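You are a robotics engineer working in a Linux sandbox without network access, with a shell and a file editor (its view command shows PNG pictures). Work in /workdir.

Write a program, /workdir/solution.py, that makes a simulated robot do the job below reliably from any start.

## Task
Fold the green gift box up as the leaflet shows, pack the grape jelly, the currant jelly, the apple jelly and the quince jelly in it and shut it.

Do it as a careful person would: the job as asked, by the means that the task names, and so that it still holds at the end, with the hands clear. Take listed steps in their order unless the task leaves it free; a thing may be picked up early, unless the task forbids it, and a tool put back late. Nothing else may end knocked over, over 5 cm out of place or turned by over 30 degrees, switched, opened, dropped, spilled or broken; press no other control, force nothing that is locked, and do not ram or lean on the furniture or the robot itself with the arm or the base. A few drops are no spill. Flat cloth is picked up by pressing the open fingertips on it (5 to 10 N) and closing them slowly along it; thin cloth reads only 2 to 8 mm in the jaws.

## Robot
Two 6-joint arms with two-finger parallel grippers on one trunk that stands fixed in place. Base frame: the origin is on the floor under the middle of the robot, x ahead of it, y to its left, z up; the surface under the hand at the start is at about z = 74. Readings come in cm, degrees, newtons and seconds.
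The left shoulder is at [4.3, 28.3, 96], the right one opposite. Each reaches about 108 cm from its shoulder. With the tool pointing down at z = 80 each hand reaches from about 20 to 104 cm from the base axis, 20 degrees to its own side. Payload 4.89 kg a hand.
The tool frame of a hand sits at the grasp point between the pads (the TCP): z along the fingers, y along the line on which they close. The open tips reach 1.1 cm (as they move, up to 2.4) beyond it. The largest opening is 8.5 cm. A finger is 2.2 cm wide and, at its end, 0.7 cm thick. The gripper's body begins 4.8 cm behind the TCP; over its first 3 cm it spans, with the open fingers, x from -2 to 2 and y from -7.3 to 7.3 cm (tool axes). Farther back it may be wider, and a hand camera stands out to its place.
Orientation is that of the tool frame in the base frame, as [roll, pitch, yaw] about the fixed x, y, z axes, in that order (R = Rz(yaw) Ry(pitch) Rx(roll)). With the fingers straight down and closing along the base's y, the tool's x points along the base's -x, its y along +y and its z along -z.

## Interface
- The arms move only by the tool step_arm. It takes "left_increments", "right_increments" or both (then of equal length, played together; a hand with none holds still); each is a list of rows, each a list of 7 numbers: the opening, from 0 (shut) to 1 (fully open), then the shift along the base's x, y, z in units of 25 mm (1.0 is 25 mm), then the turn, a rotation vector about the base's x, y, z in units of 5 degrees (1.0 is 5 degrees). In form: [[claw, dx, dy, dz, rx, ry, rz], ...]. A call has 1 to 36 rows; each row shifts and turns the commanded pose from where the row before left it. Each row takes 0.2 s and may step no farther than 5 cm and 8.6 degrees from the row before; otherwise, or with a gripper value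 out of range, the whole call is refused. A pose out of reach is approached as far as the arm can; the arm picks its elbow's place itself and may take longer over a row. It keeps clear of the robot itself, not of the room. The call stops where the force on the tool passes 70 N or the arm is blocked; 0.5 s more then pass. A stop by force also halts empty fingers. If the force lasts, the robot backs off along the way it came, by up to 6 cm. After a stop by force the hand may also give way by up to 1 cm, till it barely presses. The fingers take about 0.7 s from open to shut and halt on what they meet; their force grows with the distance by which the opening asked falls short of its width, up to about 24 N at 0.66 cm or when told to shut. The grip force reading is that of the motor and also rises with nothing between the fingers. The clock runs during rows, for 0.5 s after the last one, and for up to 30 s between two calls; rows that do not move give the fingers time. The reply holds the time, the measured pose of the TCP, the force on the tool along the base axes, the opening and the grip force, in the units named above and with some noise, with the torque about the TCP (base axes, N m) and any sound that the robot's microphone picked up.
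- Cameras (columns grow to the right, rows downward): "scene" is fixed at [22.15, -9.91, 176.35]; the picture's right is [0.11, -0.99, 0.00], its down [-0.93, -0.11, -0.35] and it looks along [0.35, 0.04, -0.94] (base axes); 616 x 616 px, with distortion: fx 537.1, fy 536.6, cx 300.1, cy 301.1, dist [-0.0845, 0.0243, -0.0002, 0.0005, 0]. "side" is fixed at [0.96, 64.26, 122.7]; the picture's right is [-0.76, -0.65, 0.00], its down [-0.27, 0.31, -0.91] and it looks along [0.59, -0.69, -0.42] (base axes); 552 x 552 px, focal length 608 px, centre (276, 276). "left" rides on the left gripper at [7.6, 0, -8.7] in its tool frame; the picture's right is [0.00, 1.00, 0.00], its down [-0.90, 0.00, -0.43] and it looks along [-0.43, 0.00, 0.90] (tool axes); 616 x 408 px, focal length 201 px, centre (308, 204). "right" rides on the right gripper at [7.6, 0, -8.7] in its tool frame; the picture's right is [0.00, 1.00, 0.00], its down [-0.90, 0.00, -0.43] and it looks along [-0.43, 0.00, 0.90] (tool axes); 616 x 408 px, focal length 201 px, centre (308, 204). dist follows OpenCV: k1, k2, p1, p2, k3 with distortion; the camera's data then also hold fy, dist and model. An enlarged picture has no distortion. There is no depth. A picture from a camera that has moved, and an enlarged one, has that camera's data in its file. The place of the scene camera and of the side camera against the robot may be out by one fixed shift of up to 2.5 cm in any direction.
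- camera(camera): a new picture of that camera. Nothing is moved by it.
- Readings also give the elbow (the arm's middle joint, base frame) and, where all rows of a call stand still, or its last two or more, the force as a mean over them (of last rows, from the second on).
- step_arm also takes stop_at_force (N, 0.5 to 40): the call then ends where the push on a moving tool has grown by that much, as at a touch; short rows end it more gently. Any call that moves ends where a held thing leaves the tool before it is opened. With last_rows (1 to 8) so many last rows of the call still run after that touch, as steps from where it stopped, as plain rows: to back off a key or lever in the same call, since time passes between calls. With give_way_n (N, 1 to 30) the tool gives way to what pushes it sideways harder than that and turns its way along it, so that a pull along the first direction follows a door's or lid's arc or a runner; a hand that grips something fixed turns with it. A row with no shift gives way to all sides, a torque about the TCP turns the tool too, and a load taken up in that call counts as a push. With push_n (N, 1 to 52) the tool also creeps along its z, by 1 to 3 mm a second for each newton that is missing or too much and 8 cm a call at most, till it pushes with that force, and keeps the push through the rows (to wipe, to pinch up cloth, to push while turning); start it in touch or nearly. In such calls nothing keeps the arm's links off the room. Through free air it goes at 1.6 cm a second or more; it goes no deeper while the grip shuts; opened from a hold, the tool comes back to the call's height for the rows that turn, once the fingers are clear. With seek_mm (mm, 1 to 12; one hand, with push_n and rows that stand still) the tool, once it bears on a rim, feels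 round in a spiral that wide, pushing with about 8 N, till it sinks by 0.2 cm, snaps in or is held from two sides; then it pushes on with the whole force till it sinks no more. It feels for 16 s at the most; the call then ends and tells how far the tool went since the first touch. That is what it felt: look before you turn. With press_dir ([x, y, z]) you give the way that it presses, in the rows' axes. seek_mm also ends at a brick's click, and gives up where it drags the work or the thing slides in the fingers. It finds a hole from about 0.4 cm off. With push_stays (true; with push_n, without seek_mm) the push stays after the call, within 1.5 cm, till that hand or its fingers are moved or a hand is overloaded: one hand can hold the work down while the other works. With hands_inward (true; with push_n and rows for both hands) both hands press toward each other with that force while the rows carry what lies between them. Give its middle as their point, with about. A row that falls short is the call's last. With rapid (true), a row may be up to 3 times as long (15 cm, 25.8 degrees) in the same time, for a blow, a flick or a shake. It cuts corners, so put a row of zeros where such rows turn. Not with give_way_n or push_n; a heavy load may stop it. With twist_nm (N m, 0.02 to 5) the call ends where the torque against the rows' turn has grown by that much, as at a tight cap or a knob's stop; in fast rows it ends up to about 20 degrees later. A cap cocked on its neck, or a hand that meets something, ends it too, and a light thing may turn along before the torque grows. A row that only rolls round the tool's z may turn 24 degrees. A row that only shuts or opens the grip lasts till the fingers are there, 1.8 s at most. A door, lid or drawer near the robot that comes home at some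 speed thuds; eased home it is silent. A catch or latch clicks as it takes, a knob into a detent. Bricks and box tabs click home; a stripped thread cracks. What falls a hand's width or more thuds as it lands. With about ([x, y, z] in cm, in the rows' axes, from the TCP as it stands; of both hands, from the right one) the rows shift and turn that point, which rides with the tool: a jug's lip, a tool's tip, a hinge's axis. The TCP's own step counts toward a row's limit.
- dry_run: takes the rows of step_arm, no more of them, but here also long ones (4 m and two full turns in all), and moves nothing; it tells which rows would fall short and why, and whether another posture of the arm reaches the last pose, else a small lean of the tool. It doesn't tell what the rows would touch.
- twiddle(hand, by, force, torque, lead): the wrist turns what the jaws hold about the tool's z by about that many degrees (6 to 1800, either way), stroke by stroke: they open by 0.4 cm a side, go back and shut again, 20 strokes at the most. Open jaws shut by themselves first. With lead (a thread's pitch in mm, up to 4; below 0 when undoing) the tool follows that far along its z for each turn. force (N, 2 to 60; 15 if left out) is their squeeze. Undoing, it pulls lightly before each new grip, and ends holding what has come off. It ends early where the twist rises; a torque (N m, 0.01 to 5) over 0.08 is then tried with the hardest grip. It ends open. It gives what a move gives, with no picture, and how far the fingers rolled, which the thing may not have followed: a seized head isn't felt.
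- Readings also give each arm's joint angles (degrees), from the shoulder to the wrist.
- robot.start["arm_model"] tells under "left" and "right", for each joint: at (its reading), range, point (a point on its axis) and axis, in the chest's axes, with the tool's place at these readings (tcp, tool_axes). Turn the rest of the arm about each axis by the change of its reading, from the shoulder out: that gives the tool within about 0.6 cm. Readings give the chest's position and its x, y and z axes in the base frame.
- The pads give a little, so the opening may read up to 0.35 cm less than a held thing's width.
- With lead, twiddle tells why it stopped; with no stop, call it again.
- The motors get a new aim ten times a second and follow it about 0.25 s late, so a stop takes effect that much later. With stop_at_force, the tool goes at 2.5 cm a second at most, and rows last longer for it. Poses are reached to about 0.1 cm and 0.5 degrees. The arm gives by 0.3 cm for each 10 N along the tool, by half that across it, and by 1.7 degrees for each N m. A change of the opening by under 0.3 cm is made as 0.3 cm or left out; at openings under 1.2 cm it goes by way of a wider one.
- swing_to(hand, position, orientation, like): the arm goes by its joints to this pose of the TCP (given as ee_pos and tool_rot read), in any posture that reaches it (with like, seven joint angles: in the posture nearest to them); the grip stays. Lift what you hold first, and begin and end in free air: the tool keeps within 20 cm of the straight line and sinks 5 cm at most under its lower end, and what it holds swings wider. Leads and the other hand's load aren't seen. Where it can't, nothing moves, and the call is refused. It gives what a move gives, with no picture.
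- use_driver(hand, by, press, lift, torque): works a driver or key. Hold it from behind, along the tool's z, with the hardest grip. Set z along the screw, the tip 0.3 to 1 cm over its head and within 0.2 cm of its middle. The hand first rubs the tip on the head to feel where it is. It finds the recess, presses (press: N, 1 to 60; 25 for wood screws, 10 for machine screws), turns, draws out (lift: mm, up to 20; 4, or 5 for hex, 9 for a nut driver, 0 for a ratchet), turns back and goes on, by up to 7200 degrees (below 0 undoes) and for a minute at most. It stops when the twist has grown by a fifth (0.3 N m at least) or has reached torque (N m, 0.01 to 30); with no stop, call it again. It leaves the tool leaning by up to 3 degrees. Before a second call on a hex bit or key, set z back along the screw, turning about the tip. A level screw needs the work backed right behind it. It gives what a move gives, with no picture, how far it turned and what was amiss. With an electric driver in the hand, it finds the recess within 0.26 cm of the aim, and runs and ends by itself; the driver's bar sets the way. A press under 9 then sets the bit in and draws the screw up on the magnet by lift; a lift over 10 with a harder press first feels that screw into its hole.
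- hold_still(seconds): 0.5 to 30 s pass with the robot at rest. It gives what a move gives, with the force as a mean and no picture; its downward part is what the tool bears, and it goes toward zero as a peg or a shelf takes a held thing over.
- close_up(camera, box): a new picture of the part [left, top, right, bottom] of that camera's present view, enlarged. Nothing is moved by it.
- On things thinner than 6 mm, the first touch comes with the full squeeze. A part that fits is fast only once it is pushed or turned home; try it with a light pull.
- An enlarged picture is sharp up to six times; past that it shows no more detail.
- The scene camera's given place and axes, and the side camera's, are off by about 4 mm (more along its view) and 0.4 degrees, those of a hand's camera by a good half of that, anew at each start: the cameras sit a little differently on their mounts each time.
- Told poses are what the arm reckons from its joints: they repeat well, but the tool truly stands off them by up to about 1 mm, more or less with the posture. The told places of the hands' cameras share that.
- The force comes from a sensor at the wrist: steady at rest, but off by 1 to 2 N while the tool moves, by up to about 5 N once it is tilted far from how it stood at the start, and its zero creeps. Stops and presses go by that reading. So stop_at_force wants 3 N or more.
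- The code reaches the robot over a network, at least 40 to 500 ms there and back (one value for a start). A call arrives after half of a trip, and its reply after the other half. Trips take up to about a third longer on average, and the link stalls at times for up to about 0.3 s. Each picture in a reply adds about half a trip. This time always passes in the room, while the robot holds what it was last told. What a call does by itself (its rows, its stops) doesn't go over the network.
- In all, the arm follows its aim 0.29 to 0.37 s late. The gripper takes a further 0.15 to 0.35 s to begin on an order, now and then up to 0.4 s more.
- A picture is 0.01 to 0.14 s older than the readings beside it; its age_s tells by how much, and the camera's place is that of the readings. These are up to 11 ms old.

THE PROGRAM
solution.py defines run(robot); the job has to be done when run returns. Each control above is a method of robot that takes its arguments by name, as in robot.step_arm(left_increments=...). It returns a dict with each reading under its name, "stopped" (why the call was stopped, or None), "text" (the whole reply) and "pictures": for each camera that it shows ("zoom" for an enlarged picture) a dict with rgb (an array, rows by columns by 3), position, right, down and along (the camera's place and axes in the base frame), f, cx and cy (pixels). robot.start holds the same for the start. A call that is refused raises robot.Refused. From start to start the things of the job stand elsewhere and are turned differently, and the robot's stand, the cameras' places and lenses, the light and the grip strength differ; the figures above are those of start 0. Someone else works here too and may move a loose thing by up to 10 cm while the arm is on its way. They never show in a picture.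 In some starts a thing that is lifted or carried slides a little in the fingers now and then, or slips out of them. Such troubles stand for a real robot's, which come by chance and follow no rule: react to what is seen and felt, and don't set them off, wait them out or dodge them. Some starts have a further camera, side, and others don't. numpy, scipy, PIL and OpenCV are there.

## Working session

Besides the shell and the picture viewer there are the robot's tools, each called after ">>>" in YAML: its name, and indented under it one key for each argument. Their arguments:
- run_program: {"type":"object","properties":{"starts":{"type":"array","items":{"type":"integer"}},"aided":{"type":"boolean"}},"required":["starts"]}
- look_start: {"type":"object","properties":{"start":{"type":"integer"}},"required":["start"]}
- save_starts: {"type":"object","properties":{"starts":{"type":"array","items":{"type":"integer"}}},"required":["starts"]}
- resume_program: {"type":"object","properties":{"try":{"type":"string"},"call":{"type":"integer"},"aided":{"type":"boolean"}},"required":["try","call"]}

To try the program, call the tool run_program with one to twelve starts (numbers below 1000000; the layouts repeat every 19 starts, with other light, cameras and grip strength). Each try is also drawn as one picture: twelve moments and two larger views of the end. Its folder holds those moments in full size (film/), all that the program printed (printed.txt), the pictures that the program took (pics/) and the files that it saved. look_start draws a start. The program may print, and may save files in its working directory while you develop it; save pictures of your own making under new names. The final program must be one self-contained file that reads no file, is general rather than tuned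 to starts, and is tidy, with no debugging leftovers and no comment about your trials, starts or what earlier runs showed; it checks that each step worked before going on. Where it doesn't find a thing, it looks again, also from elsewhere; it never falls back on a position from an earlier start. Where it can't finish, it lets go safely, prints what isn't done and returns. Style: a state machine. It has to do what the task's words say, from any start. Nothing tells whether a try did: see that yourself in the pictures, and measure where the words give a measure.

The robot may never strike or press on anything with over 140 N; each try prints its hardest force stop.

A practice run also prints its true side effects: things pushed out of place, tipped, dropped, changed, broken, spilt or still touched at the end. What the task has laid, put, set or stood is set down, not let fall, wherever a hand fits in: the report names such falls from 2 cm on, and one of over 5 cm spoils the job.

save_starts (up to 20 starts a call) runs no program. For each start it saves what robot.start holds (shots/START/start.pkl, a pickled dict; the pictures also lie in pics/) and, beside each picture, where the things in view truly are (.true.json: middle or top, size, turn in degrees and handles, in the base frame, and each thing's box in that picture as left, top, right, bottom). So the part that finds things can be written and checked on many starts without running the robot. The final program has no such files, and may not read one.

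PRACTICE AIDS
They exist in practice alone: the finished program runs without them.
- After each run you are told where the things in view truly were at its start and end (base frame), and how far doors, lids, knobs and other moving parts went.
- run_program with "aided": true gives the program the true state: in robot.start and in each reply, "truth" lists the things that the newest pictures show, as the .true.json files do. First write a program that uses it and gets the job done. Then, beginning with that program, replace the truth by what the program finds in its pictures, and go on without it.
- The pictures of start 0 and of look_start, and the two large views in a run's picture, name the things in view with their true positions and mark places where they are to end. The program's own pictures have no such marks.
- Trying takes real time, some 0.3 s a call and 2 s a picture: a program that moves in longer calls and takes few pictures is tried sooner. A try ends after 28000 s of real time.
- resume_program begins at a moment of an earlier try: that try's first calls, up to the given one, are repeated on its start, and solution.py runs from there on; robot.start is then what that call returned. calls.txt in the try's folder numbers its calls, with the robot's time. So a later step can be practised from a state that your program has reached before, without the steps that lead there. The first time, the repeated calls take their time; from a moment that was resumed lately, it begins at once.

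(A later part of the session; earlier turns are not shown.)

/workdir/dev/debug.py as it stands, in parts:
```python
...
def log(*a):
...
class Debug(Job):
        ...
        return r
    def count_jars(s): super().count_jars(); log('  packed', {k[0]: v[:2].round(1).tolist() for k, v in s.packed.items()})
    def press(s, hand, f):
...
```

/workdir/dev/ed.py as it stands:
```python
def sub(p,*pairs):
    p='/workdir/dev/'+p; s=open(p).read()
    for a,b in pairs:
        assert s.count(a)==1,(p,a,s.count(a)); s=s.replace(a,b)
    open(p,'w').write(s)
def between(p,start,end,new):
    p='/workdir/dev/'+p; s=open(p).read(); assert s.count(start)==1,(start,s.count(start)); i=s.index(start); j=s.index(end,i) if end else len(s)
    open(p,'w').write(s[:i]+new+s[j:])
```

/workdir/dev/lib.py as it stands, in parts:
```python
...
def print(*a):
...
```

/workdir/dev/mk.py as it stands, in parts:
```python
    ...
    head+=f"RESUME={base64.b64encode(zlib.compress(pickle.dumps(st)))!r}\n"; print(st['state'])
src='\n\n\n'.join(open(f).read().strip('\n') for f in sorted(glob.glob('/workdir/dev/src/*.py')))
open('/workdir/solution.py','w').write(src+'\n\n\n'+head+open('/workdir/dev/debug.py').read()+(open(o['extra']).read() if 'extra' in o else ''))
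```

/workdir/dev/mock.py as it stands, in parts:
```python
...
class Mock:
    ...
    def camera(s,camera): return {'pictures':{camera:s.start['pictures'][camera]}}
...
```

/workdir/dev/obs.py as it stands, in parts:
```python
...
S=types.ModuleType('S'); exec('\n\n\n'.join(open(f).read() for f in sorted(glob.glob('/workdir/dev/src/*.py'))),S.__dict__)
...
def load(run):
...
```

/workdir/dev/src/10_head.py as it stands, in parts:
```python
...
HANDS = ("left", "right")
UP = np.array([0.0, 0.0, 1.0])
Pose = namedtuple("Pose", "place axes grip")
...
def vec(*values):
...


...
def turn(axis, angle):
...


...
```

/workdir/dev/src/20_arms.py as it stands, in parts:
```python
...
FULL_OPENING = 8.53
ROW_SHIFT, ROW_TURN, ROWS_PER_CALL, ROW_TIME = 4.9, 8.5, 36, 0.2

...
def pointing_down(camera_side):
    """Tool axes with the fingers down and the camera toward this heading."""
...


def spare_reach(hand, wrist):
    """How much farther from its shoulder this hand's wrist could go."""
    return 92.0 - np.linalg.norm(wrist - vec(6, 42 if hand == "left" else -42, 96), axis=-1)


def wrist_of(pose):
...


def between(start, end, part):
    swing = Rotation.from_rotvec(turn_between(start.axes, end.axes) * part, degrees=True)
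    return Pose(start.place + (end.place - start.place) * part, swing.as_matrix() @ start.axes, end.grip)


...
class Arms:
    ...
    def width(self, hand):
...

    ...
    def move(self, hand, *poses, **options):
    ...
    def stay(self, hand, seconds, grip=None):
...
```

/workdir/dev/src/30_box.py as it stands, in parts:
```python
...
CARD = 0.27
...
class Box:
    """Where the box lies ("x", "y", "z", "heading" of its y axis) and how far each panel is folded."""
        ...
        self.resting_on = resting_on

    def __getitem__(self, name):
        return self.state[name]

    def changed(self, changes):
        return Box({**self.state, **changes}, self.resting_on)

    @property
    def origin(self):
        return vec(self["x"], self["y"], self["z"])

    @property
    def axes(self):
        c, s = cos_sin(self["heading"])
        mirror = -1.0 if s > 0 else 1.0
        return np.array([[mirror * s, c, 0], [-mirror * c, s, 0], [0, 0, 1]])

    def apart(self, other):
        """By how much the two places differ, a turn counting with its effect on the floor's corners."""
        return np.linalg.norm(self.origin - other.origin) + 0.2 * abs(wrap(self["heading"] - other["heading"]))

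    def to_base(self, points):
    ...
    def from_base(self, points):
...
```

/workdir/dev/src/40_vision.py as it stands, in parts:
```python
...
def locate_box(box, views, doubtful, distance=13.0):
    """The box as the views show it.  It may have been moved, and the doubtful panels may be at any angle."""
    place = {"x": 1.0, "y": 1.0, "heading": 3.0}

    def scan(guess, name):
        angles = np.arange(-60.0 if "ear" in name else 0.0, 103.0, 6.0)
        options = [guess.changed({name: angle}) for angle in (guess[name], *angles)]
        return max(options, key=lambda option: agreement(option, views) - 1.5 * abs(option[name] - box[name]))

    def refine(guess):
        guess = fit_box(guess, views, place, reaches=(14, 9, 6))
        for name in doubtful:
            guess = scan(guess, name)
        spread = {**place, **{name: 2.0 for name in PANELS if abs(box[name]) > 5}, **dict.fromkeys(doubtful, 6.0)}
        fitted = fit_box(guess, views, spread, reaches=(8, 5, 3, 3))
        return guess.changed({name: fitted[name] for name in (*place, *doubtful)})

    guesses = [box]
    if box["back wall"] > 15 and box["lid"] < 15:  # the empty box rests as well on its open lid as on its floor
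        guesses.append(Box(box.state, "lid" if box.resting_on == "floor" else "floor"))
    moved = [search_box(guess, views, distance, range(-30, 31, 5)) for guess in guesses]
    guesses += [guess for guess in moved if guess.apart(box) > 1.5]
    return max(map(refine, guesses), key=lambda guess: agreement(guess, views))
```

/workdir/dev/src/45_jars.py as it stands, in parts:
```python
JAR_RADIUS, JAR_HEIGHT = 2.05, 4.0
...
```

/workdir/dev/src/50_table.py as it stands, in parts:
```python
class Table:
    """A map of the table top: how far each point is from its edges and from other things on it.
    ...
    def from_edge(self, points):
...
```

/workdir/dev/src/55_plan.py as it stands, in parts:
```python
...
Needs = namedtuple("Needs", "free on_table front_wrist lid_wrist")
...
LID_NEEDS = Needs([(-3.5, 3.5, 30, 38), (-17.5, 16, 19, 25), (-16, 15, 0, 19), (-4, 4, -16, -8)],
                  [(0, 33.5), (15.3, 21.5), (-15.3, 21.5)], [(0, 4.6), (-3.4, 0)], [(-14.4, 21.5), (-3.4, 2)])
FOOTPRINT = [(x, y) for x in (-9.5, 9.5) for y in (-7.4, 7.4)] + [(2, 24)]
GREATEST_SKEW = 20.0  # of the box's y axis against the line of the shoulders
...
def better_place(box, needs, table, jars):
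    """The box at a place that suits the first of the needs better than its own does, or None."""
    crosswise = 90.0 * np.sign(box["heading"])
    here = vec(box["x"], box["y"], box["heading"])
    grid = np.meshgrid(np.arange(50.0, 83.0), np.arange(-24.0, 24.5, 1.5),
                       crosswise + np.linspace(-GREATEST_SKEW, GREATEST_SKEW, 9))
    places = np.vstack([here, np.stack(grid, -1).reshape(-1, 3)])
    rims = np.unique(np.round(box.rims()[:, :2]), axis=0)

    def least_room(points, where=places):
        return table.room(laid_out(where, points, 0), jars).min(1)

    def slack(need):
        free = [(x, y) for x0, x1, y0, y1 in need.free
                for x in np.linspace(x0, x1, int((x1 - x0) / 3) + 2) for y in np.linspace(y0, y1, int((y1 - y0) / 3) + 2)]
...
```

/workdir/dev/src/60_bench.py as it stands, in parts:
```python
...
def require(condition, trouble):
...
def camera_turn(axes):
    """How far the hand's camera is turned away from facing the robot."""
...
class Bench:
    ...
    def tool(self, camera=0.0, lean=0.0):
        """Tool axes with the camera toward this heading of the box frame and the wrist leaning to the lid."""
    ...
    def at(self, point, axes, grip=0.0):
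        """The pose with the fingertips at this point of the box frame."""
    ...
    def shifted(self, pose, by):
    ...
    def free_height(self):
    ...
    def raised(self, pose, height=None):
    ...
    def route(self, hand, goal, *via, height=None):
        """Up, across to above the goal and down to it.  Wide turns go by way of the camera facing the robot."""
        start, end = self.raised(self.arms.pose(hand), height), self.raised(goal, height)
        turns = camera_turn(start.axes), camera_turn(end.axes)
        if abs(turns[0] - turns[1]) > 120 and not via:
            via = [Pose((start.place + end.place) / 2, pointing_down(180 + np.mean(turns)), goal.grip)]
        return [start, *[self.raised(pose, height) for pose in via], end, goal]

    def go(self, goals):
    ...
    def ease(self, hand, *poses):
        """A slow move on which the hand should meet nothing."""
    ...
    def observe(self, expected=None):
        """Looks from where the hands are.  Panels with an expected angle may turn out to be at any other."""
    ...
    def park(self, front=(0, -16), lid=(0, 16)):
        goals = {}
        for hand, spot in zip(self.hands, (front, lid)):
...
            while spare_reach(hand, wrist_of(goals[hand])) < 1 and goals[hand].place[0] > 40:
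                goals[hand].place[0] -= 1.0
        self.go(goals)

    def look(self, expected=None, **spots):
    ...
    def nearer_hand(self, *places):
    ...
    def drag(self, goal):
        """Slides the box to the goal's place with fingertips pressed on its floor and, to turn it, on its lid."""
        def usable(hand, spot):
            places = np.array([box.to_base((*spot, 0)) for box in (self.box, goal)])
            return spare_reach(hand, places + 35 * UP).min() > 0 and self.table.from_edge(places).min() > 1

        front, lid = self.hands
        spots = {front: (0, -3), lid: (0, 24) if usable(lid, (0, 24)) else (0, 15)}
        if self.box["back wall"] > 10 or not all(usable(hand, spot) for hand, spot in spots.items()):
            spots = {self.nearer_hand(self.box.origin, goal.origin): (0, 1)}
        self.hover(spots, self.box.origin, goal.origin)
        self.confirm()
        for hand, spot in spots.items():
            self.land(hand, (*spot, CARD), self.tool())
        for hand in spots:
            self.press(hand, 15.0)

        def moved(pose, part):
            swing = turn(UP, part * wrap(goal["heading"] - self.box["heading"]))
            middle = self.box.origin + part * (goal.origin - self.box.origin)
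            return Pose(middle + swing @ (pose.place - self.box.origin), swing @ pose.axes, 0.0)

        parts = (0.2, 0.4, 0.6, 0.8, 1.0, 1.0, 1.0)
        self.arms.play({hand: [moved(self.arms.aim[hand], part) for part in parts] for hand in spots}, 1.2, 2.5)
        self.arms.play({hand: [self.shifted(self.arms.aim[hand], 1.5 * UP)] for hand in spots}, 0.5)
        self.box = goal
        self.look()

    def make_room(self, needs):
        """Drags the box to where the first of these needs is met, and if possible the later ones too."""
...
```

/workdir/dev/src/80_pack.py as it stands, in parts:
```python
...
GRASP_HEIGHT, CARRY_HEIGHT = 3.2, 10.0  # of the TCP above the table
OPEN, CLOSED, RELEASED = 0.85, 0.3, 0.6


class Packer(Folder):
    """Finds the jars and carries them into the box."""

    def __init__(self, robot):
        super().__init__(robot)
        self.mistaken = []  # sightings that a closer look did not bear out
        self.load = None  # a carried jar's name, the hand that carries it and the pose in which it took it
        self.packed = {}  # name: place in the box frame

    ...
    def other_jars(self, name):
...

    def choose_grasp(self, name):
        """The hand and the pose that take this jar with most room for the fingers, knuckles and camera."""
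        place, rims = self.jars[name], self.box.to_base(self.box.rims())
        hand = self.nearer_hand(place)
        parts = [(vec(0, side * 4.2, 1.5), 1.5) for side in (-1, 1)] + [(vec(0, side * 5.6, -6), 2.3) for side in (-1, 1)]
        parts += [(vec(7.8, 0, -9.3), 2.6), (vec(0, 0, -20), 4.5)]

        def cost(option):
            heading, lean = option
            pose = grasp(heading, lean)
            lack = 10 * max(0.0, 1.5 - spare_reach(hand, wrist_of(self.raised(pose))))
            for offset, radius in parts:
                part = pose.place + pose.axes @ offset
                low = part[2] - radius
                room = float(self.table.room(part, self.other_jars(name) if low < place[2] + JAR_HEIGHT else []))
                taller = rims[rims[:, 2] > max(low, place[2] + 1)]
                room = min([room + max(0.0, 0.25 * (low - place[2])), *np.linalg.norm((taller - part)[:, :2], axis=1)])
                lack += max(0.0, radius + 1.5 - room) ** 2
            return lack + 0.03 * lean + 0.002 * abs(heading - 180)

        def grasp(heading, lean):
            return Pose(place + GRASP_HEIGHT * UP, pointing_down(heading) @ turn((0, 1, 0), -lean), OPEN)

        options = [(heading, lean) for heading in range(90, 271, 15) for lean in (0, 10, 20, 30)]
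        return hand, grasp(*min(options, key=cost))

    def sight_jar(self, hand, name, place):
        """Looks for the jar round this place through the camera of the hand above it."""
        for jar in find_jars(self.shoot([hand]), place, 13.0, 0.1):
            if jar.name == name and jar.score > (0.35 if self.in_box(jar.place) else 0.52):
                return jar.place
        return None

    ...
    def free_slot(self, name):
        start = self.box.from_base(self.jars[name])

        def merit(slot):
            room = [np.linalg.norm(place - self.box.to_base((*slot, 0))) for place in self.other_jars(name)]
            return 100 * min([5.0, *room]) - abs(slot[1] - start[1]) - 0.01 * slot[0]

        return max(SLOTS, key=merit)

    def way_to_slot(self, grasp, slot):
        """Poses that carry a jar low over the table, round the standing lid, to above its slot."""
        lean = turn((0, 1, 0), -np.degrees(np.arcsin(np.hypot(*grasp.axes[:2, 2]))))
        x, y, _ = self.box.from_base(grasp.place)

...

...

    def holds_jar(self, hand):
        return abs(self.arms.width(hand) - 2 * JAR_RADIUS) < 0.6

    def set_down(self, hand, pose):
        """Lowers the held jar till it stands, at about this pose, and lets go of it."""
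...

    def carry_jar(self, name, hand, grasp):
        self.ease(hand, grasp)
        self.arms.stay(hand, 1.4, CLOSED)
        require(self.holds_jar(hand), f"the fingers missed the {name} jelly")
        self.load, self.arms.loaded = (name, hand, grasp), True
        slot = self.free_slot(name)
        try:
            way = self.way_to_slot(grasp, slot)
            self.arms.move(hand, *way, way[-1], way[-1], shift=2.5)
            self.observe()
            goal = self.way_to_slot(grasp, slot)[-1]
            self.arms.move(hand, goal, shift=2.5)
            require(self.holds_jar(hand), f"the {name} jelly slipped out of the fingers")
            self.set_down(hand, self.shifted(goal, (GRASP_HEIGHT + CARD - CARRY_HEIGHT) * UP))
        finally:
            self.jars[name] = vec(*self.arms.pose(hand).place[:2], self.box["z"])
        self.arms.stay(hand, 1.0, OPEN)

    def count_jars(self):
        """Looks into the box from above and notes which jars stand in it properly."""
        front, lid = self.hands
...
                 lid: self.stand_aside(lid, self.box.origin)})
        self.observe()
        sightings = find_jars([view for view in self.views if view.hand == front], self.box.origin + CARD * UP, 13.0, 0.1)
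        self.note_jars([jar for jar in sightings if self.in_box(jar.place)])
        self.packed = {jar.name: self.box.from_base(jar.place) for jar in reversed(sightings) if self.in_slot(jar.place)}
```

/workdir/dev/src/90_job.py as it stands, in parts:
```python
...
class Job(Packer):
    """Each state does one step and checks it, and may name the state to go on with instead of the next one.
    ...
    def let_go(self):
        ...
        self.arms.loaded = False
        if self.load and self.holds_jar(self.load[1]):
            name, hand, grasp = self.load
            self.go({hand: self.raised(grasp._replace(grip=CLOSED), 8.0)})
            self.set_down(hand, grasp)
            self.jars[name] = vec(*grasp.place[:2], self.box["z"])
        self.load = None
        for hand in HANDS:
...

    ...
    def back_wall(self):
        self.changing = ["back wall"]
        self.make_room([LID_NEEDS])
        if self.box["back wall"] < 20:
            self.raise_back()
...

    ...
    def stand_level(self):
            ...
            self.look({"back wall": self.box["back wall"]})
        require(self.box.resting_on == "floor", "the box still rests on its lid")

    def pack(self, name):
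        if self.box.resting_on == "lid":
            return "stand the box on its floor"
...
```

```bash
cd /workdir && grep -n "cam" dev/kin.py | head -5; python - <<'E'
import sys; sys.path.insert(0,'dev')
from ed import *
sub('src/20_arms.py',('''def between(start''','''def within_reach(hand, pose):
    """The pose, drawn in toward the shoulder if it lies beyond the arm's reach."""
    inward = (SHOULDERS[hand] - pose.place) * (1, 1, 0)
    for _ in range(40):
        if spare_reach(hand, wrist_of(pose)) < 0.5:
            pose = pose._replace(place=pose.place + 0.5 * inward / np.linalg.norm(inward))
    return pose


def between(start'''),('np.linalg.norm(wrist - vec(6, 42 if hand == "left" else -42, 96), axis=-1)','np.linalg.norm(wrist - SHOULDERS[hand], axis=-1)'),
("ROW_SHIFT, ROW_TURN, ROWS",'SHOULDERS = {"left": vec(6, 42, 96), "right": vec(6, -42, 96)}  # the centres of the wrists\' reach\nROW_SHIFT, ROW_TURN, ROWS'))
sub('src/60_bench.py',("        return [start, *[self.raised(pose, height) for pose in via], end, goal]","        return [*(within_reach(hand, self.raised(pose, height)) for pose in (start, *via, end)), goal]"),
('''        goals = {}
        for hand, spot in zip(self.hands, (front, lid)):
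            goals[hand] = self.at((*spot, max(12.0, self.free_height(), 0.5 * min(self.box["back wall"], 34.0))), self.tool())
            while spare_reach(hand, wrist_of(goals[hand])) < 1 and goals[hand].place[0] > 40:
                goals[hand].place[0] -= 1.0
        self.go(goals)
''','''        height = max(17.0 if self.box["back wall"] > 15 else 12.0, self.free_height())
        self.go({hand: within_reach(hand, self.at((*spot, height), self.tool()))
                 for hand, spot in zip(self.hands, (front, lid))})
'''))
sub('src/55_plan.py',("FOOTPRINT =","PACK_NEEDS = Needs([(-12, 12, -11, 29), (-3.5, 3.5, 29, 33)], [(15.5, 7), (15.5, 25)], [(-3.4, 3.5)], [(-3.4, -1.9)])\nFOOTPRINT ="),
("""    grid = np.meshgrid(np.arange(50.0, 83.0), np.arange(-24.0, 24.5, 1.5),
                       crosswise + np.linspace(-GREATEST_SKEW, GREATEST_SKEW, 9))
""","""    headings = crosswise + np.linspace(-GREATEST_SKEW, GREATEST_SKEW, 9) if box.lid_lies_flat else here[2:]
    grid = np.meshgrid(np.arange(50.0, 83.0), np.arange(-24.0, 24.5, 1.5), headings)
"""))
sub('src/30_box.py',('''    def apart(self''','''    @property
    def lid_lies_flat(self):
        """Whether the back wall is still uncreased, so that both the floor and the lid are on the table."""
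        return self["back wall"] < 15

    def apart(self'''))
sub('src/60_bench.py',('if self.box["back wall"] > 10 or not all(usable(hand, spot) for hand, spot in spots.items()):','if not (self.box.lid_lies_flat and all(usable(hand, spot) for hand, spot in spots.items())):'),
 ('17.0 if self.box["back wall"] > 15 else 12.0','12.0 if self.box.lid_lies_flat else 17.0'))
sub('src/40_vision.py',('''    if box["back wall"] > 15 and box["lid"] < 15:  # the empty box rests as well on its open lid as on its floor''','''    if not box.lid_lies_flat and box["lid"] < 15:  # the empty box rests as well on its open lid as on its floor'''))
sub('src/80_pack.py',('''        self.load = None  # a carried jar's name, the hand that carries it and the pose in which it took it
''','''        self.load = None
'''),('''OPEN, CLOSED, RELEASED = 0.85, 0.3, 0.6
''','''OPEN, CLOSED, RELEASED = 0.85, 0.3, 0.6

# Balls (place in the tool frame, radius) that cover the open fingers, the knuckles, the wrist and the camera.
HAND_PARTS = [(vec(0, -4.2, 1.5), 1.5), (vec(0, 4.2, 1.5), 1.5), (vec(0, -5.6, -6), 2.3), (vec(0, 5.6, -6), 2.3),
              (vec(0, 0, -11), 3.8), (vec(0, 0, -20), 4.5), (vec(7.8, 0, -9.3), 2.6)]
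Load = namedtuple("Load", "name hand trail")  # the trail of poses begins where the jar was taken
'''))
between('src/80_pack.py','    def choose_grasp','    def sight_jar','''    def crowding(self, pose, name, rims):
        """By how much the hand in this pose lacks room beside the box's rims, the other jars and other things."""
        lack = 0.0
        for offset, radius in HAND_PARTS:
            part = pose.place + pose.axes @ offset
            low = part[2] - radius - self.box["z"]
            room = self.table.room(part, self.other_jars(name) if low < JAR_HEIGHT else []) + max(0.0, 0.25 * low)
            taller = rims[rims[:, 2] - self.box["z"] > max(low - 0.5, 1.0)]
            room = min([float(room), *np.linalg.norm((taller - part)[:, :2], axis=1)])
            lack += max(0.0, radius + 1.5 - room) ** 2
        return lack

    @staticmethod
    def overreach(hand, *poses):
        return 10 * max(0.0, 1.5 - min(spare_reach(hand, wrist_of(pose)) for pose in poses))

    def choose_grasp(self, name):
        """The hand and the pose that take this jar with most room and can bring it to its slot."""
        place, rims = self.jars[name], self.box.to_base(self.box.rims())
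        options = []
        for hand in HANDS:
            for lean in (0, 10, 20, 30):
                grasps = [Pose(place + GRASP_HEIGHT * UP, pointing_down(heading) @ turn((0, 1, 0), -lean), OPEN)
                          for heading in range(90, 271, 15)]
                common = self.choose_way(name, hand, grasps[0])[0] + 0.03 * lean + (hand != self.nearer_hand(place))
                options += [(common + self.overreach(hand, self.raised(grasp, 10.0)) + self.crowding(grasp, name, rims)
                             + 0.002 * abs(camera_turn(grasp.axes)), hand, grasp) for grasp in grasps]
        return min(options, key=lambda option: option[0])[1:]

    def choose_way(self, name, hand, grasp):
        """The cost and the poses of the best way that carries a jar low, round the standing lid, to its slot."""
        lean = turn((0, 1, 0), -np.degrees(np.arcsin(np.hypot(*grasp.axes[:2, 2]))))
        x, y, _ = self.box.from_base(grasp.place)
        slot, rims = self.free_slot(name), self.box.to_base(self.box.rims())

        def over(x, y, camera=0.0):
            return Pose(self.box.to_base((x, y, CARRY_HEIGHT)), self.tool(camera) @ lean, CLOSED)

        def cost(way):
            beside_edge = self.table.from_edge(np.array([pose.place for pose in way])).min()
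            length = np.linalg.norm(np.diff([pose.place for pose in (grasp, *way)], axis=0), axis=1).sum()
            return (self.overreach(hand, *way) + max(0.0, 6 - beside_edge) + 0.03 * length
                    + sum(self.crowding(pose, name, rims[:0]) for pose in way[:-1])
                    + 0.3 * self.crowding(self.over_floor(way[-1]), name, rims))

        lanes = [[over(slot[0], y)] if y < -10 else []]
        if y > 7:
            lanes = [[over(side, y), over(side, 7)] if x * side > 0 or y > 29 else
                     [over(x, 29), over(side, 29), over(side, 7)] for side in (-12.5, 12.5)]
        ways = [[*lane, over(*slot, camera)] for lane in lanes for camera in (-90, 90)]
        return min(((cost(way), way) for way in ways), key=lambda option: option[0])

    def over_floor(self, pose):
        """This pose at the height at which the held jar stands on the box's floor."""
        return pose._replace(place=vec(*pose.place[:2], self.box["z"] + CARD + GRASP_HEIGHT))

''')
between('src/80_pack.py','    def way_to_slot','    def holds_jar','')
between('src/80_pack.py','    def carry_jar','    def count_jars','''    def carry_jar(self, name, hand, grasp):
        self.ease(hand, grasp)
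        self.arms.stay(hand, 1.4, CLOSED)
        require(self.holds_jar(hand), f"the fingers missed the {name} jelly")
        self.load, self.arms.loaded = Load(name, hand, [grasp]), True
        lifted = self.shifted(grasp._replace(grip=CLOSED), (CARRY_HEIGHT - GRASP_HEIGHT) * UP)
        try:
            for pose in (lifted, *self.choose_way(name, hand, grasp)[1]):
                self.arms.move(hand, pose, shift=2.5)
                self.load.trail.append(pose)
                require(self.holds_jar(hand), f"the {name} jelly slipped out of the fingers")
            self.observe()
            goal = pose._replace(place=self.box.to_base((*self.free_slot(name), CARRY_HEIGHT)))
            require(np.linalg.norm(goal.place - pose.place) < 4.0, "the box has been moved")
            self.arms.move(hand, goal, shift=2.5)
            self.set_down(hand, self.over_floor(goal))
        finally:
            self.jars[name] = vec(*self.arms.pose(hand).place[:2], self.box["z"])
        self.arms.stay(hand, 1.0, OPEN)

    def put_back(self):
        """Carries the held jar back along its trail and stands it where it was."""
        name, hand, (grasp, *trail) = self.load
        here = self.arms.pose(hand)
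        above = here._replace(place=vec(*here.place[:2], self.box["z"] + CARRY_HEIGHT))
        self.arms.move(hand, within_reach(hand, above), *reversed(trail), shift=2.5)
        self.set_down(hand, grasp)
        self.jars[name] = vec(*grasp.place[:2], self.box["z"])

''')
sub('src/80_pack.py',('''        start = self.box.from_base(self.jars[name])

        def merit''','''        start = self.box.from_base(self.jars[name])

        def merit'''),
("""        self.go({front: self.at((0, 3, 12.0), self.tool(-90), 1.0),""","""        self.go({front: within_reach(front, self.at((0, 3, 12.0), self.tool(-90), 1.0)),"""))
sub('src/90_job.py',('''        if self.load and self.holds_jar(self.load[1]):
            name, hand, grasp = self.load
            self.go({hand: self.raised(grasp._replace(grip=CLOSED), 8.0)})
            self.set_down(hand, grasp)
            self.jars[name] = vec(*grasp.place[:2], self.box["z"])
''','''        if self.load and self.holds_jar(self.load.hand):
            self.put_back()
'''),('''        require(self.box.resting_on == "floor", "the box still rests on its lid")
''','''        require(self.box.resting_on == "floor", "the box still rests on its lid")
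        if not self.packed:
            self.make_room([PACK_NEEDS])
'''),('''        self.make_room([LID_NEEDS])
        if self.box["back wall"] < 20''','''        self.make_room([LID_NEEDS, PACK_NEEDS])
        if self.box["back wall"] < 20'''),('''            self.make_room([LID_NEEDS])
''','''            self.make_room([LID_NEEDS, PACK_NEEDS])
'''))
E
cat > dev/t8.py <<'E'
"""offline: packing plans from the saved states of a run"""
from obs import *
class R:
    start={**{h+'_ee_pos':[50,0,100] for h in S.HANDS},**{h+'_tool_rot':[180,0,180] for h in S.HANDS},**{h+'_width':8 for h in S.HANDS}}
for d in sorted(glob.glob('/workdir/runs/'+sys.argv[1])):
    st=[v for v in pickle.load(open(d+'/saved.pkl','rb')).values() if 'grape' in v['state']]
    if not st: continue
    st=st[0]; j=S.Job(R); j.box=S.Box(st['box']); j.jars=dict(st['jars']); j.table=S.Table.__new__(S.Table); j.table.__dict__=st['table']
    f=lambda b:f"({b['x']:.0f},{b['y']:.0f},{b['heading']:.0f})"
    txt=d.split('start')[1]+' '+f(j.box); g=S.better_place(j.box,[S.PACK_NEEDS],j.table,list(j.jars.values()))
    if g: j.box=g; txt+='->'+f(g)
    txt+=f' edge {j.table.from_edge(j.box.origin):.0f}'
    for n in S.JELLIES:
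        t=time.time(); h,gr=j.choose_grasp(n); c,w=j.choose_way(n,h,gr); rims=j.box.to_base(j.box.rims())
        txt+=f"\n   {n[0]} {j.box.from_base(gr.place)[:2].round()} {h[0]} cam{S.camera_turn(gr.axes):.0f} lean{np.degrees(np.arccos(-gr.axes[2,2])):.0f} cr{j.crowding(gr,n,rims):.1f} c{c:.1f} reach{min(S.spare_reach(h,S.wrist_of(p)) for p in w):.0f} {[tuple(j.box.from_base(p.place)[:2].round().astype(int).tolist()) for p in w]} {(w[-1].axes[:,0]@j.box.axes)[1]:.0f} {time.time()-t:.1f}s"
        j.packed[n]=j.box.from_base(w[-1].place)*(1,1,0)
    print(txt)
E
python dev/t8.py '036*'
```

```text
27:           ('knuck',T(0,-4.4-g,-6.3),T(0,4.4+g,-6.3),2.1),('cam',T(3,0,-12),T(7.8,0,-9.3),2.4)]
38 (60,12,-86) edge 19
   g [  8. -24.] l cam-0 lean0 cr0.0 c4.3 reach27 [(-3, -24), (-3, -2)] -1 0.2s
   c [-1. 45.] r cam-0 lean0 cr0.0 c2.4 reach9 [(-12, 45), (-12, 7), (-3, 3)] 1 0.2s
   a [-11. -18.] l cam-0 lean0 cr0.0 c3.5 reach32 [(3, -18), (3, -2)] -1 0.2s
   q [10. 46.] r cam-0 lean0 cr0.0 c3.9 reach20 [(13, 46), (12, 7), (3, 4)] -1 0.2s
42 (68,-20,89)->(69,-16,89) edge 18
   g [ 8. 33.] l cam-0 lean10 cr0.0 c2.3 reach2 [(-13, 33), (-13, 7), (-3, 4)] -1 0.2s
   c [ -8. -30.] r cam15 lean10 cr0.0 c2.0 reach22 [(-3, -30), (-3, -2)] -1 0.2s
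   a [-10.  39.] l cam-0 lean10 cr0.0 c3.9 reach3 [(-12, 39), (-13, 7), (3, 4)] -1 0.2s
   q [-16. -18.] r cam-0 lean0 cr0.0 c3.6 reach27 [(3, -18), (3, -2)] -1 0.2s
44 (68,9,-104)->(70,10,-104) edge 23
   g [ 15. -18.] l cam-0 lean0 cr0.0 c2.0 reach17 [(-3, -18), (-3, -2)] 1 0.2s
   c [ 4. 45.] r cam-0 lean0 cr0.0 c2.6 reach5 [(-13, 45), (-12, 7), (-3, 4)] 1 0.2s
   a [ -7. -24.] l cam-0 lean0 cr0.0 c5.8 reach23 [(3, -24), (3, -2)] -1 0.2s
   q [-19.  42.] r cam-0 lean0 cr0.0 c4.0 reach5 [(-13, 42), (-12, 7), (3, 4)] -1 0.3s
46 (65,9,-81)->(69,8,-81) edge 17
   g [ -5. -26.] l cam-0 lean0 cr0.0 c2.5 reach18 [(-3, -26), (-3, -2)] 1 0.2s
   c [ 6. 43.] r cam-0 lean0 cr0.0 c2.5 reach10 [(12, 43), (13, 7), (-3, 4)] 1 0.3s
   a [-21. -17.] l cam-0 lean0 cr0.0 c3.7 reach23 [(3, -17), (3, -2)] 1 0.2s
   q [-2. 39.] r cam-0 lean0 cr0.0 c4.0 reach16 [(12, 39), (13, 7), (3, 4)] -1 0.2s
48 (71,2,-91) edge 20
   g [ 13. -18.] l cam-0 lean0 cr0.0 c1.9 reach13 [(-3, -18), (-3, -2)] 1 0.2s
   c [12. 43.] r cam-45 lean0 cr0.0 c2.4 reach12 [(13, 43), (12, 7), (-3, 4)] 1 0.3s
   a [ -3. -26.] l cam-0 lean0 cr0.0 c3.5 reach19 [(3, -26), (3, -2)] -1 0.2s
   q [-22.  30.] r cam-0 lean0 cr0.0 c3.7 reach5 [(-12, 30), (-12, 7), (3, 4)] -1 0.2s
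50 (79,-9,96)->(77,-6,96) edge 15
   g [-7. 31.] l cam-45 lean0 cr0.0 c8.6 reach5 [(12, 31), (13, 7), (-3, 4)] -1 0.3s
   c [ 12. -30.] r cam-0 lean0 cr0.0 c2.2 reach9 [(-3, -30), (-3, -2)] 1 0.2s
   a [  8. -47.] r cam-0 lean10 cr9.3 c7.0 reach17 [(3, -47), (3, -2)] -1 0.2s
   q [ -7. -41.] r cam-0 lean0 cr0.0 c4.0 reach13 [(3, -41), (3, 4)] -1 0.2s
55 (66,-8,91) edge 19
   g [ 8. 38.] l cam-0 lean0 cr0.0 c2.2 reach13 [(13, 38), (13, 7), (-3, 4)] 1 0.2s
   c [-20. -31.] r cam-30 lean0 cr0.0 c2.3 reach20 [(-3, -31), (-3, -2)] 1 0.2s
   a [-11.  37.] l cam-0 lean0 cr0.0 c3.8 reach8 [(-13, 37), (-12, 7), (3, 3)] -1 0.2s
   q [  0. -31.] r cam-0 lean0 cr0.0 c3.6 reach26 [(3, -31), (3, -2)] -1 0.2s
56 (67,-22,89)->(68,-16,89) edge 17
   g [12. 40.] l cam-0 lean10 cr0.0 c3.4 reach3 [(-12, 40), (-12, 7), (-3, 3)] -1 0.2s
   c [  9. -25.] r cam-0 lean0 cr0.0 c2.0 reach21 [(-3, -25), (-3, -2)] 1 0.2s
   a [-7. 34.] l cam-0 lean10 cr0.0 c3.8 reach4 [(-12, 34), (-12, 7), (3, 3)] -1 0.2s
   q [-21. -35.] r cam-0 lean0 cr0.0 c4.3 reach28 [(3, -35), (3, -2)] -1 0.2s
```

```bash
cd /workdir && cat > dev/x_pack.py <<'E'

_init = Debug.__init__
def _only_pack(s, robot):
    _init(s, robot)
    for k in list(s.states):
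        if not any(w in k for w in ('blank', 'pack', 'contents')): del s.states[k]
Debug.__init__ = _only_pack
E
python - <<'E'
import sys; sys.path.insert(0,'/workdir/dev')
from ed import *
sub('debug.py',("    def count_jars(s):","""    def set_down(s, hand, pose):
        name = s.load.name; t = s.robot.T.get(name + ' jelly'); p = s.arms.pose(hand).place
        if t and s.robot.n - s.robot.seen[name + ' jelly'] < 4:
            d = vec(*t['centre']) - p
            if np.linalg.norm(d - vec(0, 0, -1.2)) > 0.45 or t.get('tilt', 0) > 3: log('   moved in hand', name, d, t.get('tilt'), s.arms.width(hand))
        super().set_down(hand, pose)
    def count_jars(s):"""))
E
python dev/mk.py extra=dev/x_pack.py
```

```text
(no output)
```

>>> run_program:
  starts: [58,60,62,64,66,68,69,70,71,72,73,75]
  aided: true

```text
start 58: the program ran to its end; ended at 158 s after 83 calls; force stops 0; side effects: none; picture: runs/037_start58/film.png
truly, at the start (base frame, cm): green gift box middle [81.8, -10.3, 74.1], turned 33.0 degrees; grape jelly middle [85.4, 23.2, 76.0], turned -107.0 degrees; green gift box inside top [81.7, -10.1, 74.3], turned 33.0 degrees; currant jelly middle [64.3, -42.5, 76.0], turned -22.0 degrees; apple jelly middle [70.6, 26.6, 76.0], turned -45.0 degrees; quince jelly middle [81.4, -37.8, 76.0], turned -63.0 degrees; green gift box lid flap middle [66.2, 13.5, 74.1], turned to 0.0 degrees (shut 90.0, open 0.0); green gift box left front ear middle [78.0, -24.8, 74.1], turned to -0.0 degrees (shut 90.0, open 0.0); green gift box left side middle [72.5, -16.4, 74.1], turned to -0.0 degrees (shut 90.0, open 0.0); green gift box left lid wing middle [62.5, 0.6, 74.1], turned to 0.0 degrees (shut 90.0, open 0.0); green gift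 box lid middle [71.1, 6.0, 74.1], turned to 0.0 degrees (shut 90.0, open 0.0); yellow round brick middle [69.6, -55.6, 75.2], turned -86.0 degrees; black two-by-four brick middle [63.3, -57.1, 75.2], turned 93.0 degrees; green gift box left back ear middle [67.0, -8.1, 74.1], turned to 0.0 degrees (shut 90.0, open 0.0); green gift box right lid wing middle [79.4, 11.8, 74.1], turned to 0.0 degrees (shut 90.0, open 0.0); green gift box front wall middle [87.3, -18.6, 74.1], turned to -0.0 degrees (shut 90.0, open 0.0)
truly, at the end (base frame, cm): green gift box middle [81.8, -10.3, 74.1], turned 33.0 degrees; grape jelly middle [82.8, -5.8, 76.3], turned -163.0 degrees; green gift box inside top [81.7, -10.1, 74.3], turned 33.0 degrees; currant jelly middle [80.2, -13.9, 76.3], turned 101.0 degrees; apple jelly middle [77.1, -9.4, 76.3], turned -101.0 degrees; quince jelly middle [85.8, -10.2, 76.3], turned -119.0 degrees; green gift box lid flap middle [66.2, 13.5, 74.1], turned to 0.0 degrees (shut 90.0, open 0.0); green gift box right lid wing middle [79.4, 11.8, 74.2], turned to 0.0 degrees (shut 90.0, open 0.0); green gift box lid middle [71.1, 6.0, 74.2], turned to -0.0 degrees (shut 90.0, open 0.0); green gift box left front ear middle [78.0, -24.8, 74.2], turned to 0.0 degrees (shut 90.0, open 0.0); yellow round brick middle [69.6, -55.6, 75.2], turned -86.0 degrees; black two-by-four brick middle [63.3, -57.1, 75.2], turned 93.0 degrees; red two-by-four building plate middle [76.3, -56.9, 74.5], turned -90.0 degrees; green gift box left lid wing middle [62.5, 0.6, 74.2], turned to 0.0 degrees (shut 90.0, open 0.0); green gift box left side middle [72.5, -16.4, 74.2], turned to 0.0 degrees (shut 90.0, open 0.0); green gift box right back ear middle [85.7,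 4.2, 74.2], turned to 0.0 degrees (shut 90.0, open 0.0)
truly, parts that move: green gift box lid flap turns from 90 (shut) to 0 (open) degrees: 0 at the start, 0 to 0 on the way, 0 at the end; green gift box left front ear turns from 90 (shut) to 0 (open) degrees: -0 at the start, -0 to -0 on the way, 0 at the end; green gift box left side turns from 90 (shut) to 0 (open) degrees: -0 at the start, -0 to -0 on the way, 0 at the end; green gift box left lid wing turns from 90 (shut) to 0 (open) degrees: 0 at the start, 0 to 0 on the way, 0 at the end; green gift box lid turns from 90 (shut) to 0 (open) degrees: 0 at the start, 0 to 0 on the way, -0 at the end; green gift box left back ear turns from 90 (shut) to 0 (open) degrees: 0 at the start, 0 to 0 on the way, 0 at the end; green gift box right lid wing turns from 90 (shut) to 0 (open) degrees: 0 at the start, 0 to 0 on the way, 0 at the end; green gift box front wall turns from 90 (shut) to 0 (open) degrees: -0 at the start, -0 to -0 on the way, 0 at the end
The box is folded, packed and shut.

start 60: the program ran to its end; ended at 170 s after 83 calls; force stops 0; side effects: none; picture: runs/037_start60/film.png
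truly, at the start (base frame, cm): green gift box middle [74.0, 2.8, 74.1], turned 161.0 degrees; grape jelly middle [62.5, 32.4, 76.0], turned 108.0 degrees; green gift box inside top [73.9, 2.6, 74.3], turned 161.0 degrees; currant jelly middle [60.5, -33.2, 76.0], turned 119.0 degrees; apple jelly middle [79.5, 31.0, 76.0], turned 160.0 degrees; quince jelly middle [77.5, -28.0, 76.0], turned -57.0 degrees; green gift box lid flap middle [64.9, -24.2, 74.1], turned to 0.0 degrees (shut 90.0, open 0.0); green gift box right lid wing middle [58.1, -12.7, 74.1], turned to 0.0 degrees (shut 90.0, open 0.0); green gift box lid middle [67.8, -15.6, 74.1], turned to 0.0 degrees (shut 90.0, open 0.0); green gift box left lid wing middle [77.3, -19.2, 74.1], turned to 0.0 degrees (shut 90.0, open 0.0); green gift box right front ear middle [66.6, 15.8, 74.1], turned to -0.0 degrees (shut 90.0, open 0.0); green gift box right back ear middle [60.2, -3.1, 74.1], turned to 0.0 degrees (shut 90.0, open 0.0); green gift box back wall middle [70.8, -6.7, 74.1], turned to -0.0 degrees (shut 90.0, open 0.0); yellow round brick middle [59.5, -50.7, 75.2], turned -86.0 degrees; green gift box right side middle [63.4, 6.4, 74.1], turned to -0.0 degrees (shut 90.0, open 0.0); black two-by-four brick middle [53.3, -52.2, 75.2], turned 93.0 degrees
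truly, at the end (base frame, cm): green gift box middle [74.0, 2.8, 74.1], turned 161.0 degrees; grape jelly middle [77.9, 3.6, 76.3], turned -1.0 degrees; green gift box inside top [73.9, 2.6, 74.3], turned 161.0 degrees; currant jelly middle [76.0, -1.7, 76.3], turned 10.0 degrees; apple jelly middle [71.5, 5.8, 76.3], turned 52.0 degrees; quince jelly middle [69.7, 0.5, 76.3], turned -165.0 degrees; green gift box lid flap middle [64.9, -24.2, 74.1], turned to 0.0 degrees (shut 90.0, open 0.0); green gift box left lid wing middle [77.3, -19.2, 74.2], turned to 0.0 degrees (shut 90.0, open 0.0); green gift box lid middle [67.8, -15.6, 74.2], turned to -0.0 degrees (shut 90.0, open 0.0); green gift box right front ear middle [66.6, 15.8, 74.2], turned to 0.0 degrees (shut 90.0, open 0.0); green gift box inner wall middle [79.0, 17.7, 74.2], turned to -0.0 degrees (shut 90.0, open 0.0); green gift box right lid wing middle [58.1, -12.7, 74.2], turned to 0.0 degrees (shut 90.0, open 0.0); green gift box wall top middle [78.1, 15.0, 74.2], turned to -0.0 degrees (shut 90.0, open 0.0); green gift box back wall middle [70.8, -6.7, 74.1], turned to 0.0 degrees (shut 90.0, open 0.0); green gift box left back ear middle [81.4, -10.2, 74.2], turned to 0.0 degrees (shut 90.0, open 0.0); green gift box front wall middle [77.2, 12.2, 74.2], turned to 0.0 degrees (shut 90.0, open 0.0)
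truly, parts that move: green gift box lid flap turns from 90 (shut) to 0 (open) degrees: 0 at the start, 0 to 0 on the way, 0 at the end; green gift box right lid wing turns from 90 (shut) to 0 (open) degrees: 0 at the start, 0 to 0 on the way, 0 at the end; green gift box lid turns from 90 (shut) to 0 (open) degrees: 0 at the start, 0 to 0 on the way, -0 at the end; green gift box left lid wing turns from 90 (shut) to 0 (open) degrees: 0 at the start, 0 to 0 on the way, 0 at the end; green gift box right front ear turns from 90 (shut) to 0 (open) degrees: -0 at the start, -0 to -0 on the way, 0 at the end; green gift box right back ear turns from 90 (shut) to 0 (open) degrees: 0 at the start, 0 to 0 on the way, 0 at the end; green gift box back wall turns from 90 (shut) to 0 (open) degrees: -0 at the start, -0 to -0 on the way, 0 at the end; green gift box right side turns from 90 (shut) to 0 (open) degrees: -0 at the start, -0 to -0 on the way, 0 at the end
The box is folded, packed and shut.

start 62: the program ran to its end; ended at 156 s after 83 calls; force stops 0; side effects: none; picture: runs/037_start62/film.png
truly, at the start (base frame, cm): green gift box middle [66.6, 6.8, 74.1], turned 168.0 degrees; grape jelly middle [78.2, 27.2, 76.0], turned 128.0 degrees; green gift box inside top [66.5, 6.6, 74.3], turned 168.0 degrees; currant jelly middle [76.3, -38.9, 76.0], turned 91.0 degrees; apple jelly middle [53.6, 32.4, 76.0], turned 117.0 degrees; quince jelly middle [80.5, -25.3, 76.0], turned -111.0 degrees; green gift box inner wall middle [69.8, 22.1, 74.1], turned to -0.0 degrees (shut 90.0, open 0.0); green gift box right front ear middle [57.6, 18.8, 74.1], turned to -0.0 degrees (shut 90.0, open 0.0); green gift box wall top middle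 [69.2, 19.4, 74.1], turned to -0.0 degrees (shut 90.0, open 0.0); green gift box front wall middle [68.6, 16.5, 74.1], turned to -0.0 degrees (shut 90.0, open 0.0); green gift box right side middle [55.6, 9.1, 74.1], turned to -0.0 degrees (shut 90.0, open 0.0); green gift box lid flap middle [60.7, -21.1, 74.1], turned to 0.0 degrees (shut 90.0, open 0.0); green gift box left front ear middle [79.6, 14.3, 74.1], turned to -0.0 degrees (shut 90.0, open 0.0); green gift box left lid wing middle [72.4, -14.6, 74.1], turned to 0.0 degrees (shut 90.0, open 0.0); green gift box lid middle [62.6, -12.3, 74.1], turned to 0.0 degrees (shut 90.0, open 0.0); green gift box left side middle [77.5, 4.5, 74.1], turned to -0.0 degrees (shut 90.0, open 0.0)
truly, at the end (base frame, cm): green gift box middle [66.6, 6.8, 74.1], turned 168.0 degrees; grape jelly middle [70.2, 8.1, 76.3], turned 27.0 degrees; green gift box inside top [66.5, 6.6, 74.3], turned 168.0 degrees; currant jelly middle [69.1, 2.6, 76.3], turned -10.0 degrees; apple jelly middle [63.6, 9.2, 76.3], turned 16.0 degrees; quince jelly middle [62.5, 3.8, 76.3], turned 148.0 degrees; green gift box lid flap middle [60.7, -21.1, 74.1], turned to 0.0 degrees (shut 90.0, open 0.0); green gift box left lid wing middle [72.4, -14.6, 74.2], turned to 0.0 degrees (shut 90.0, open 0.0); green gift box lid middle [62.6, -12.3, 74.2], turned to -0.0 degrees (shut 90.0, open 0.0); green gift box inner wall middle [69.8, 22.1, 74.2], turned to -0.0 degrees (shut 90.0, open 0.0); green gift box wall top middle [69.2, 19.4, 74.2], turned to -0.0 degrees (shut 90.0, open 0.0); green gift box right lid wing middle [52.6, -10.5, 74.2], turned to 0.0 degrees (shut 90.0, open 0.0); green gift box left back ear middle [75.5, -5.2,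 74.2], turned to 0.0 degrees (shut 90.0, open 0.0); green gift box right front ear middle [57.6, 18.8, 74.2], turned to 0.0 degrees (shut 90.0, open 0.0); green gift box back wall middle [64.5, -3.0, 74.1], turned to 0.0 degrees (shut 90.0, open 0.0); green gift box front wall middle [68.6, 16.5, 74.2], turned to 0.0 degrees (shut 90.0, open 0.0)
truly, parts that move: green gift box inner wall turns from 90 (shut) to 0 (open) degrees: -0 at the start, -0 to -0 on the way, -0 at the end; green gift box right front ear turns from 90 (shut) to 0 (open) degrees: -0 at the start, -0 to -0 on the way, 0 at the end; green gift box wall top turns from 90 (shut) to 0 (open) degrees: -0 at the start, -0 to -0 on the way, -0 at the end; green gift box front wall turns from 90 (shut) to 0 (open) degrees: -0 at the start, -0 to -0 on the way, 0 at the end; green gift box right side turns from 90 (shut) to 0 (open) degrees: -0 at the start, -0 to -0 on the way, 0 at the end; green gift box lid flap turns from 90 (shut) to 0 (open) degrees: 0 at the start, 0 to 0 on the way, 0 at the end; green gift box left front ear turns from 90 (shut) to 0 (open) degrees: -0 at the start, -0 to -0 on the way, -0 at the end; green gift box left lid wing turns from 90 (shut) to 0 (open) degrees: 0 at the start, 0 to 0 on the way, 0 at the end
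The box is folded, packed and shut.

start 64: the program ran to its end; ended at 157 s after 83 calls; force stops 0; side effects: none; picture: runs/037_start64/film.png
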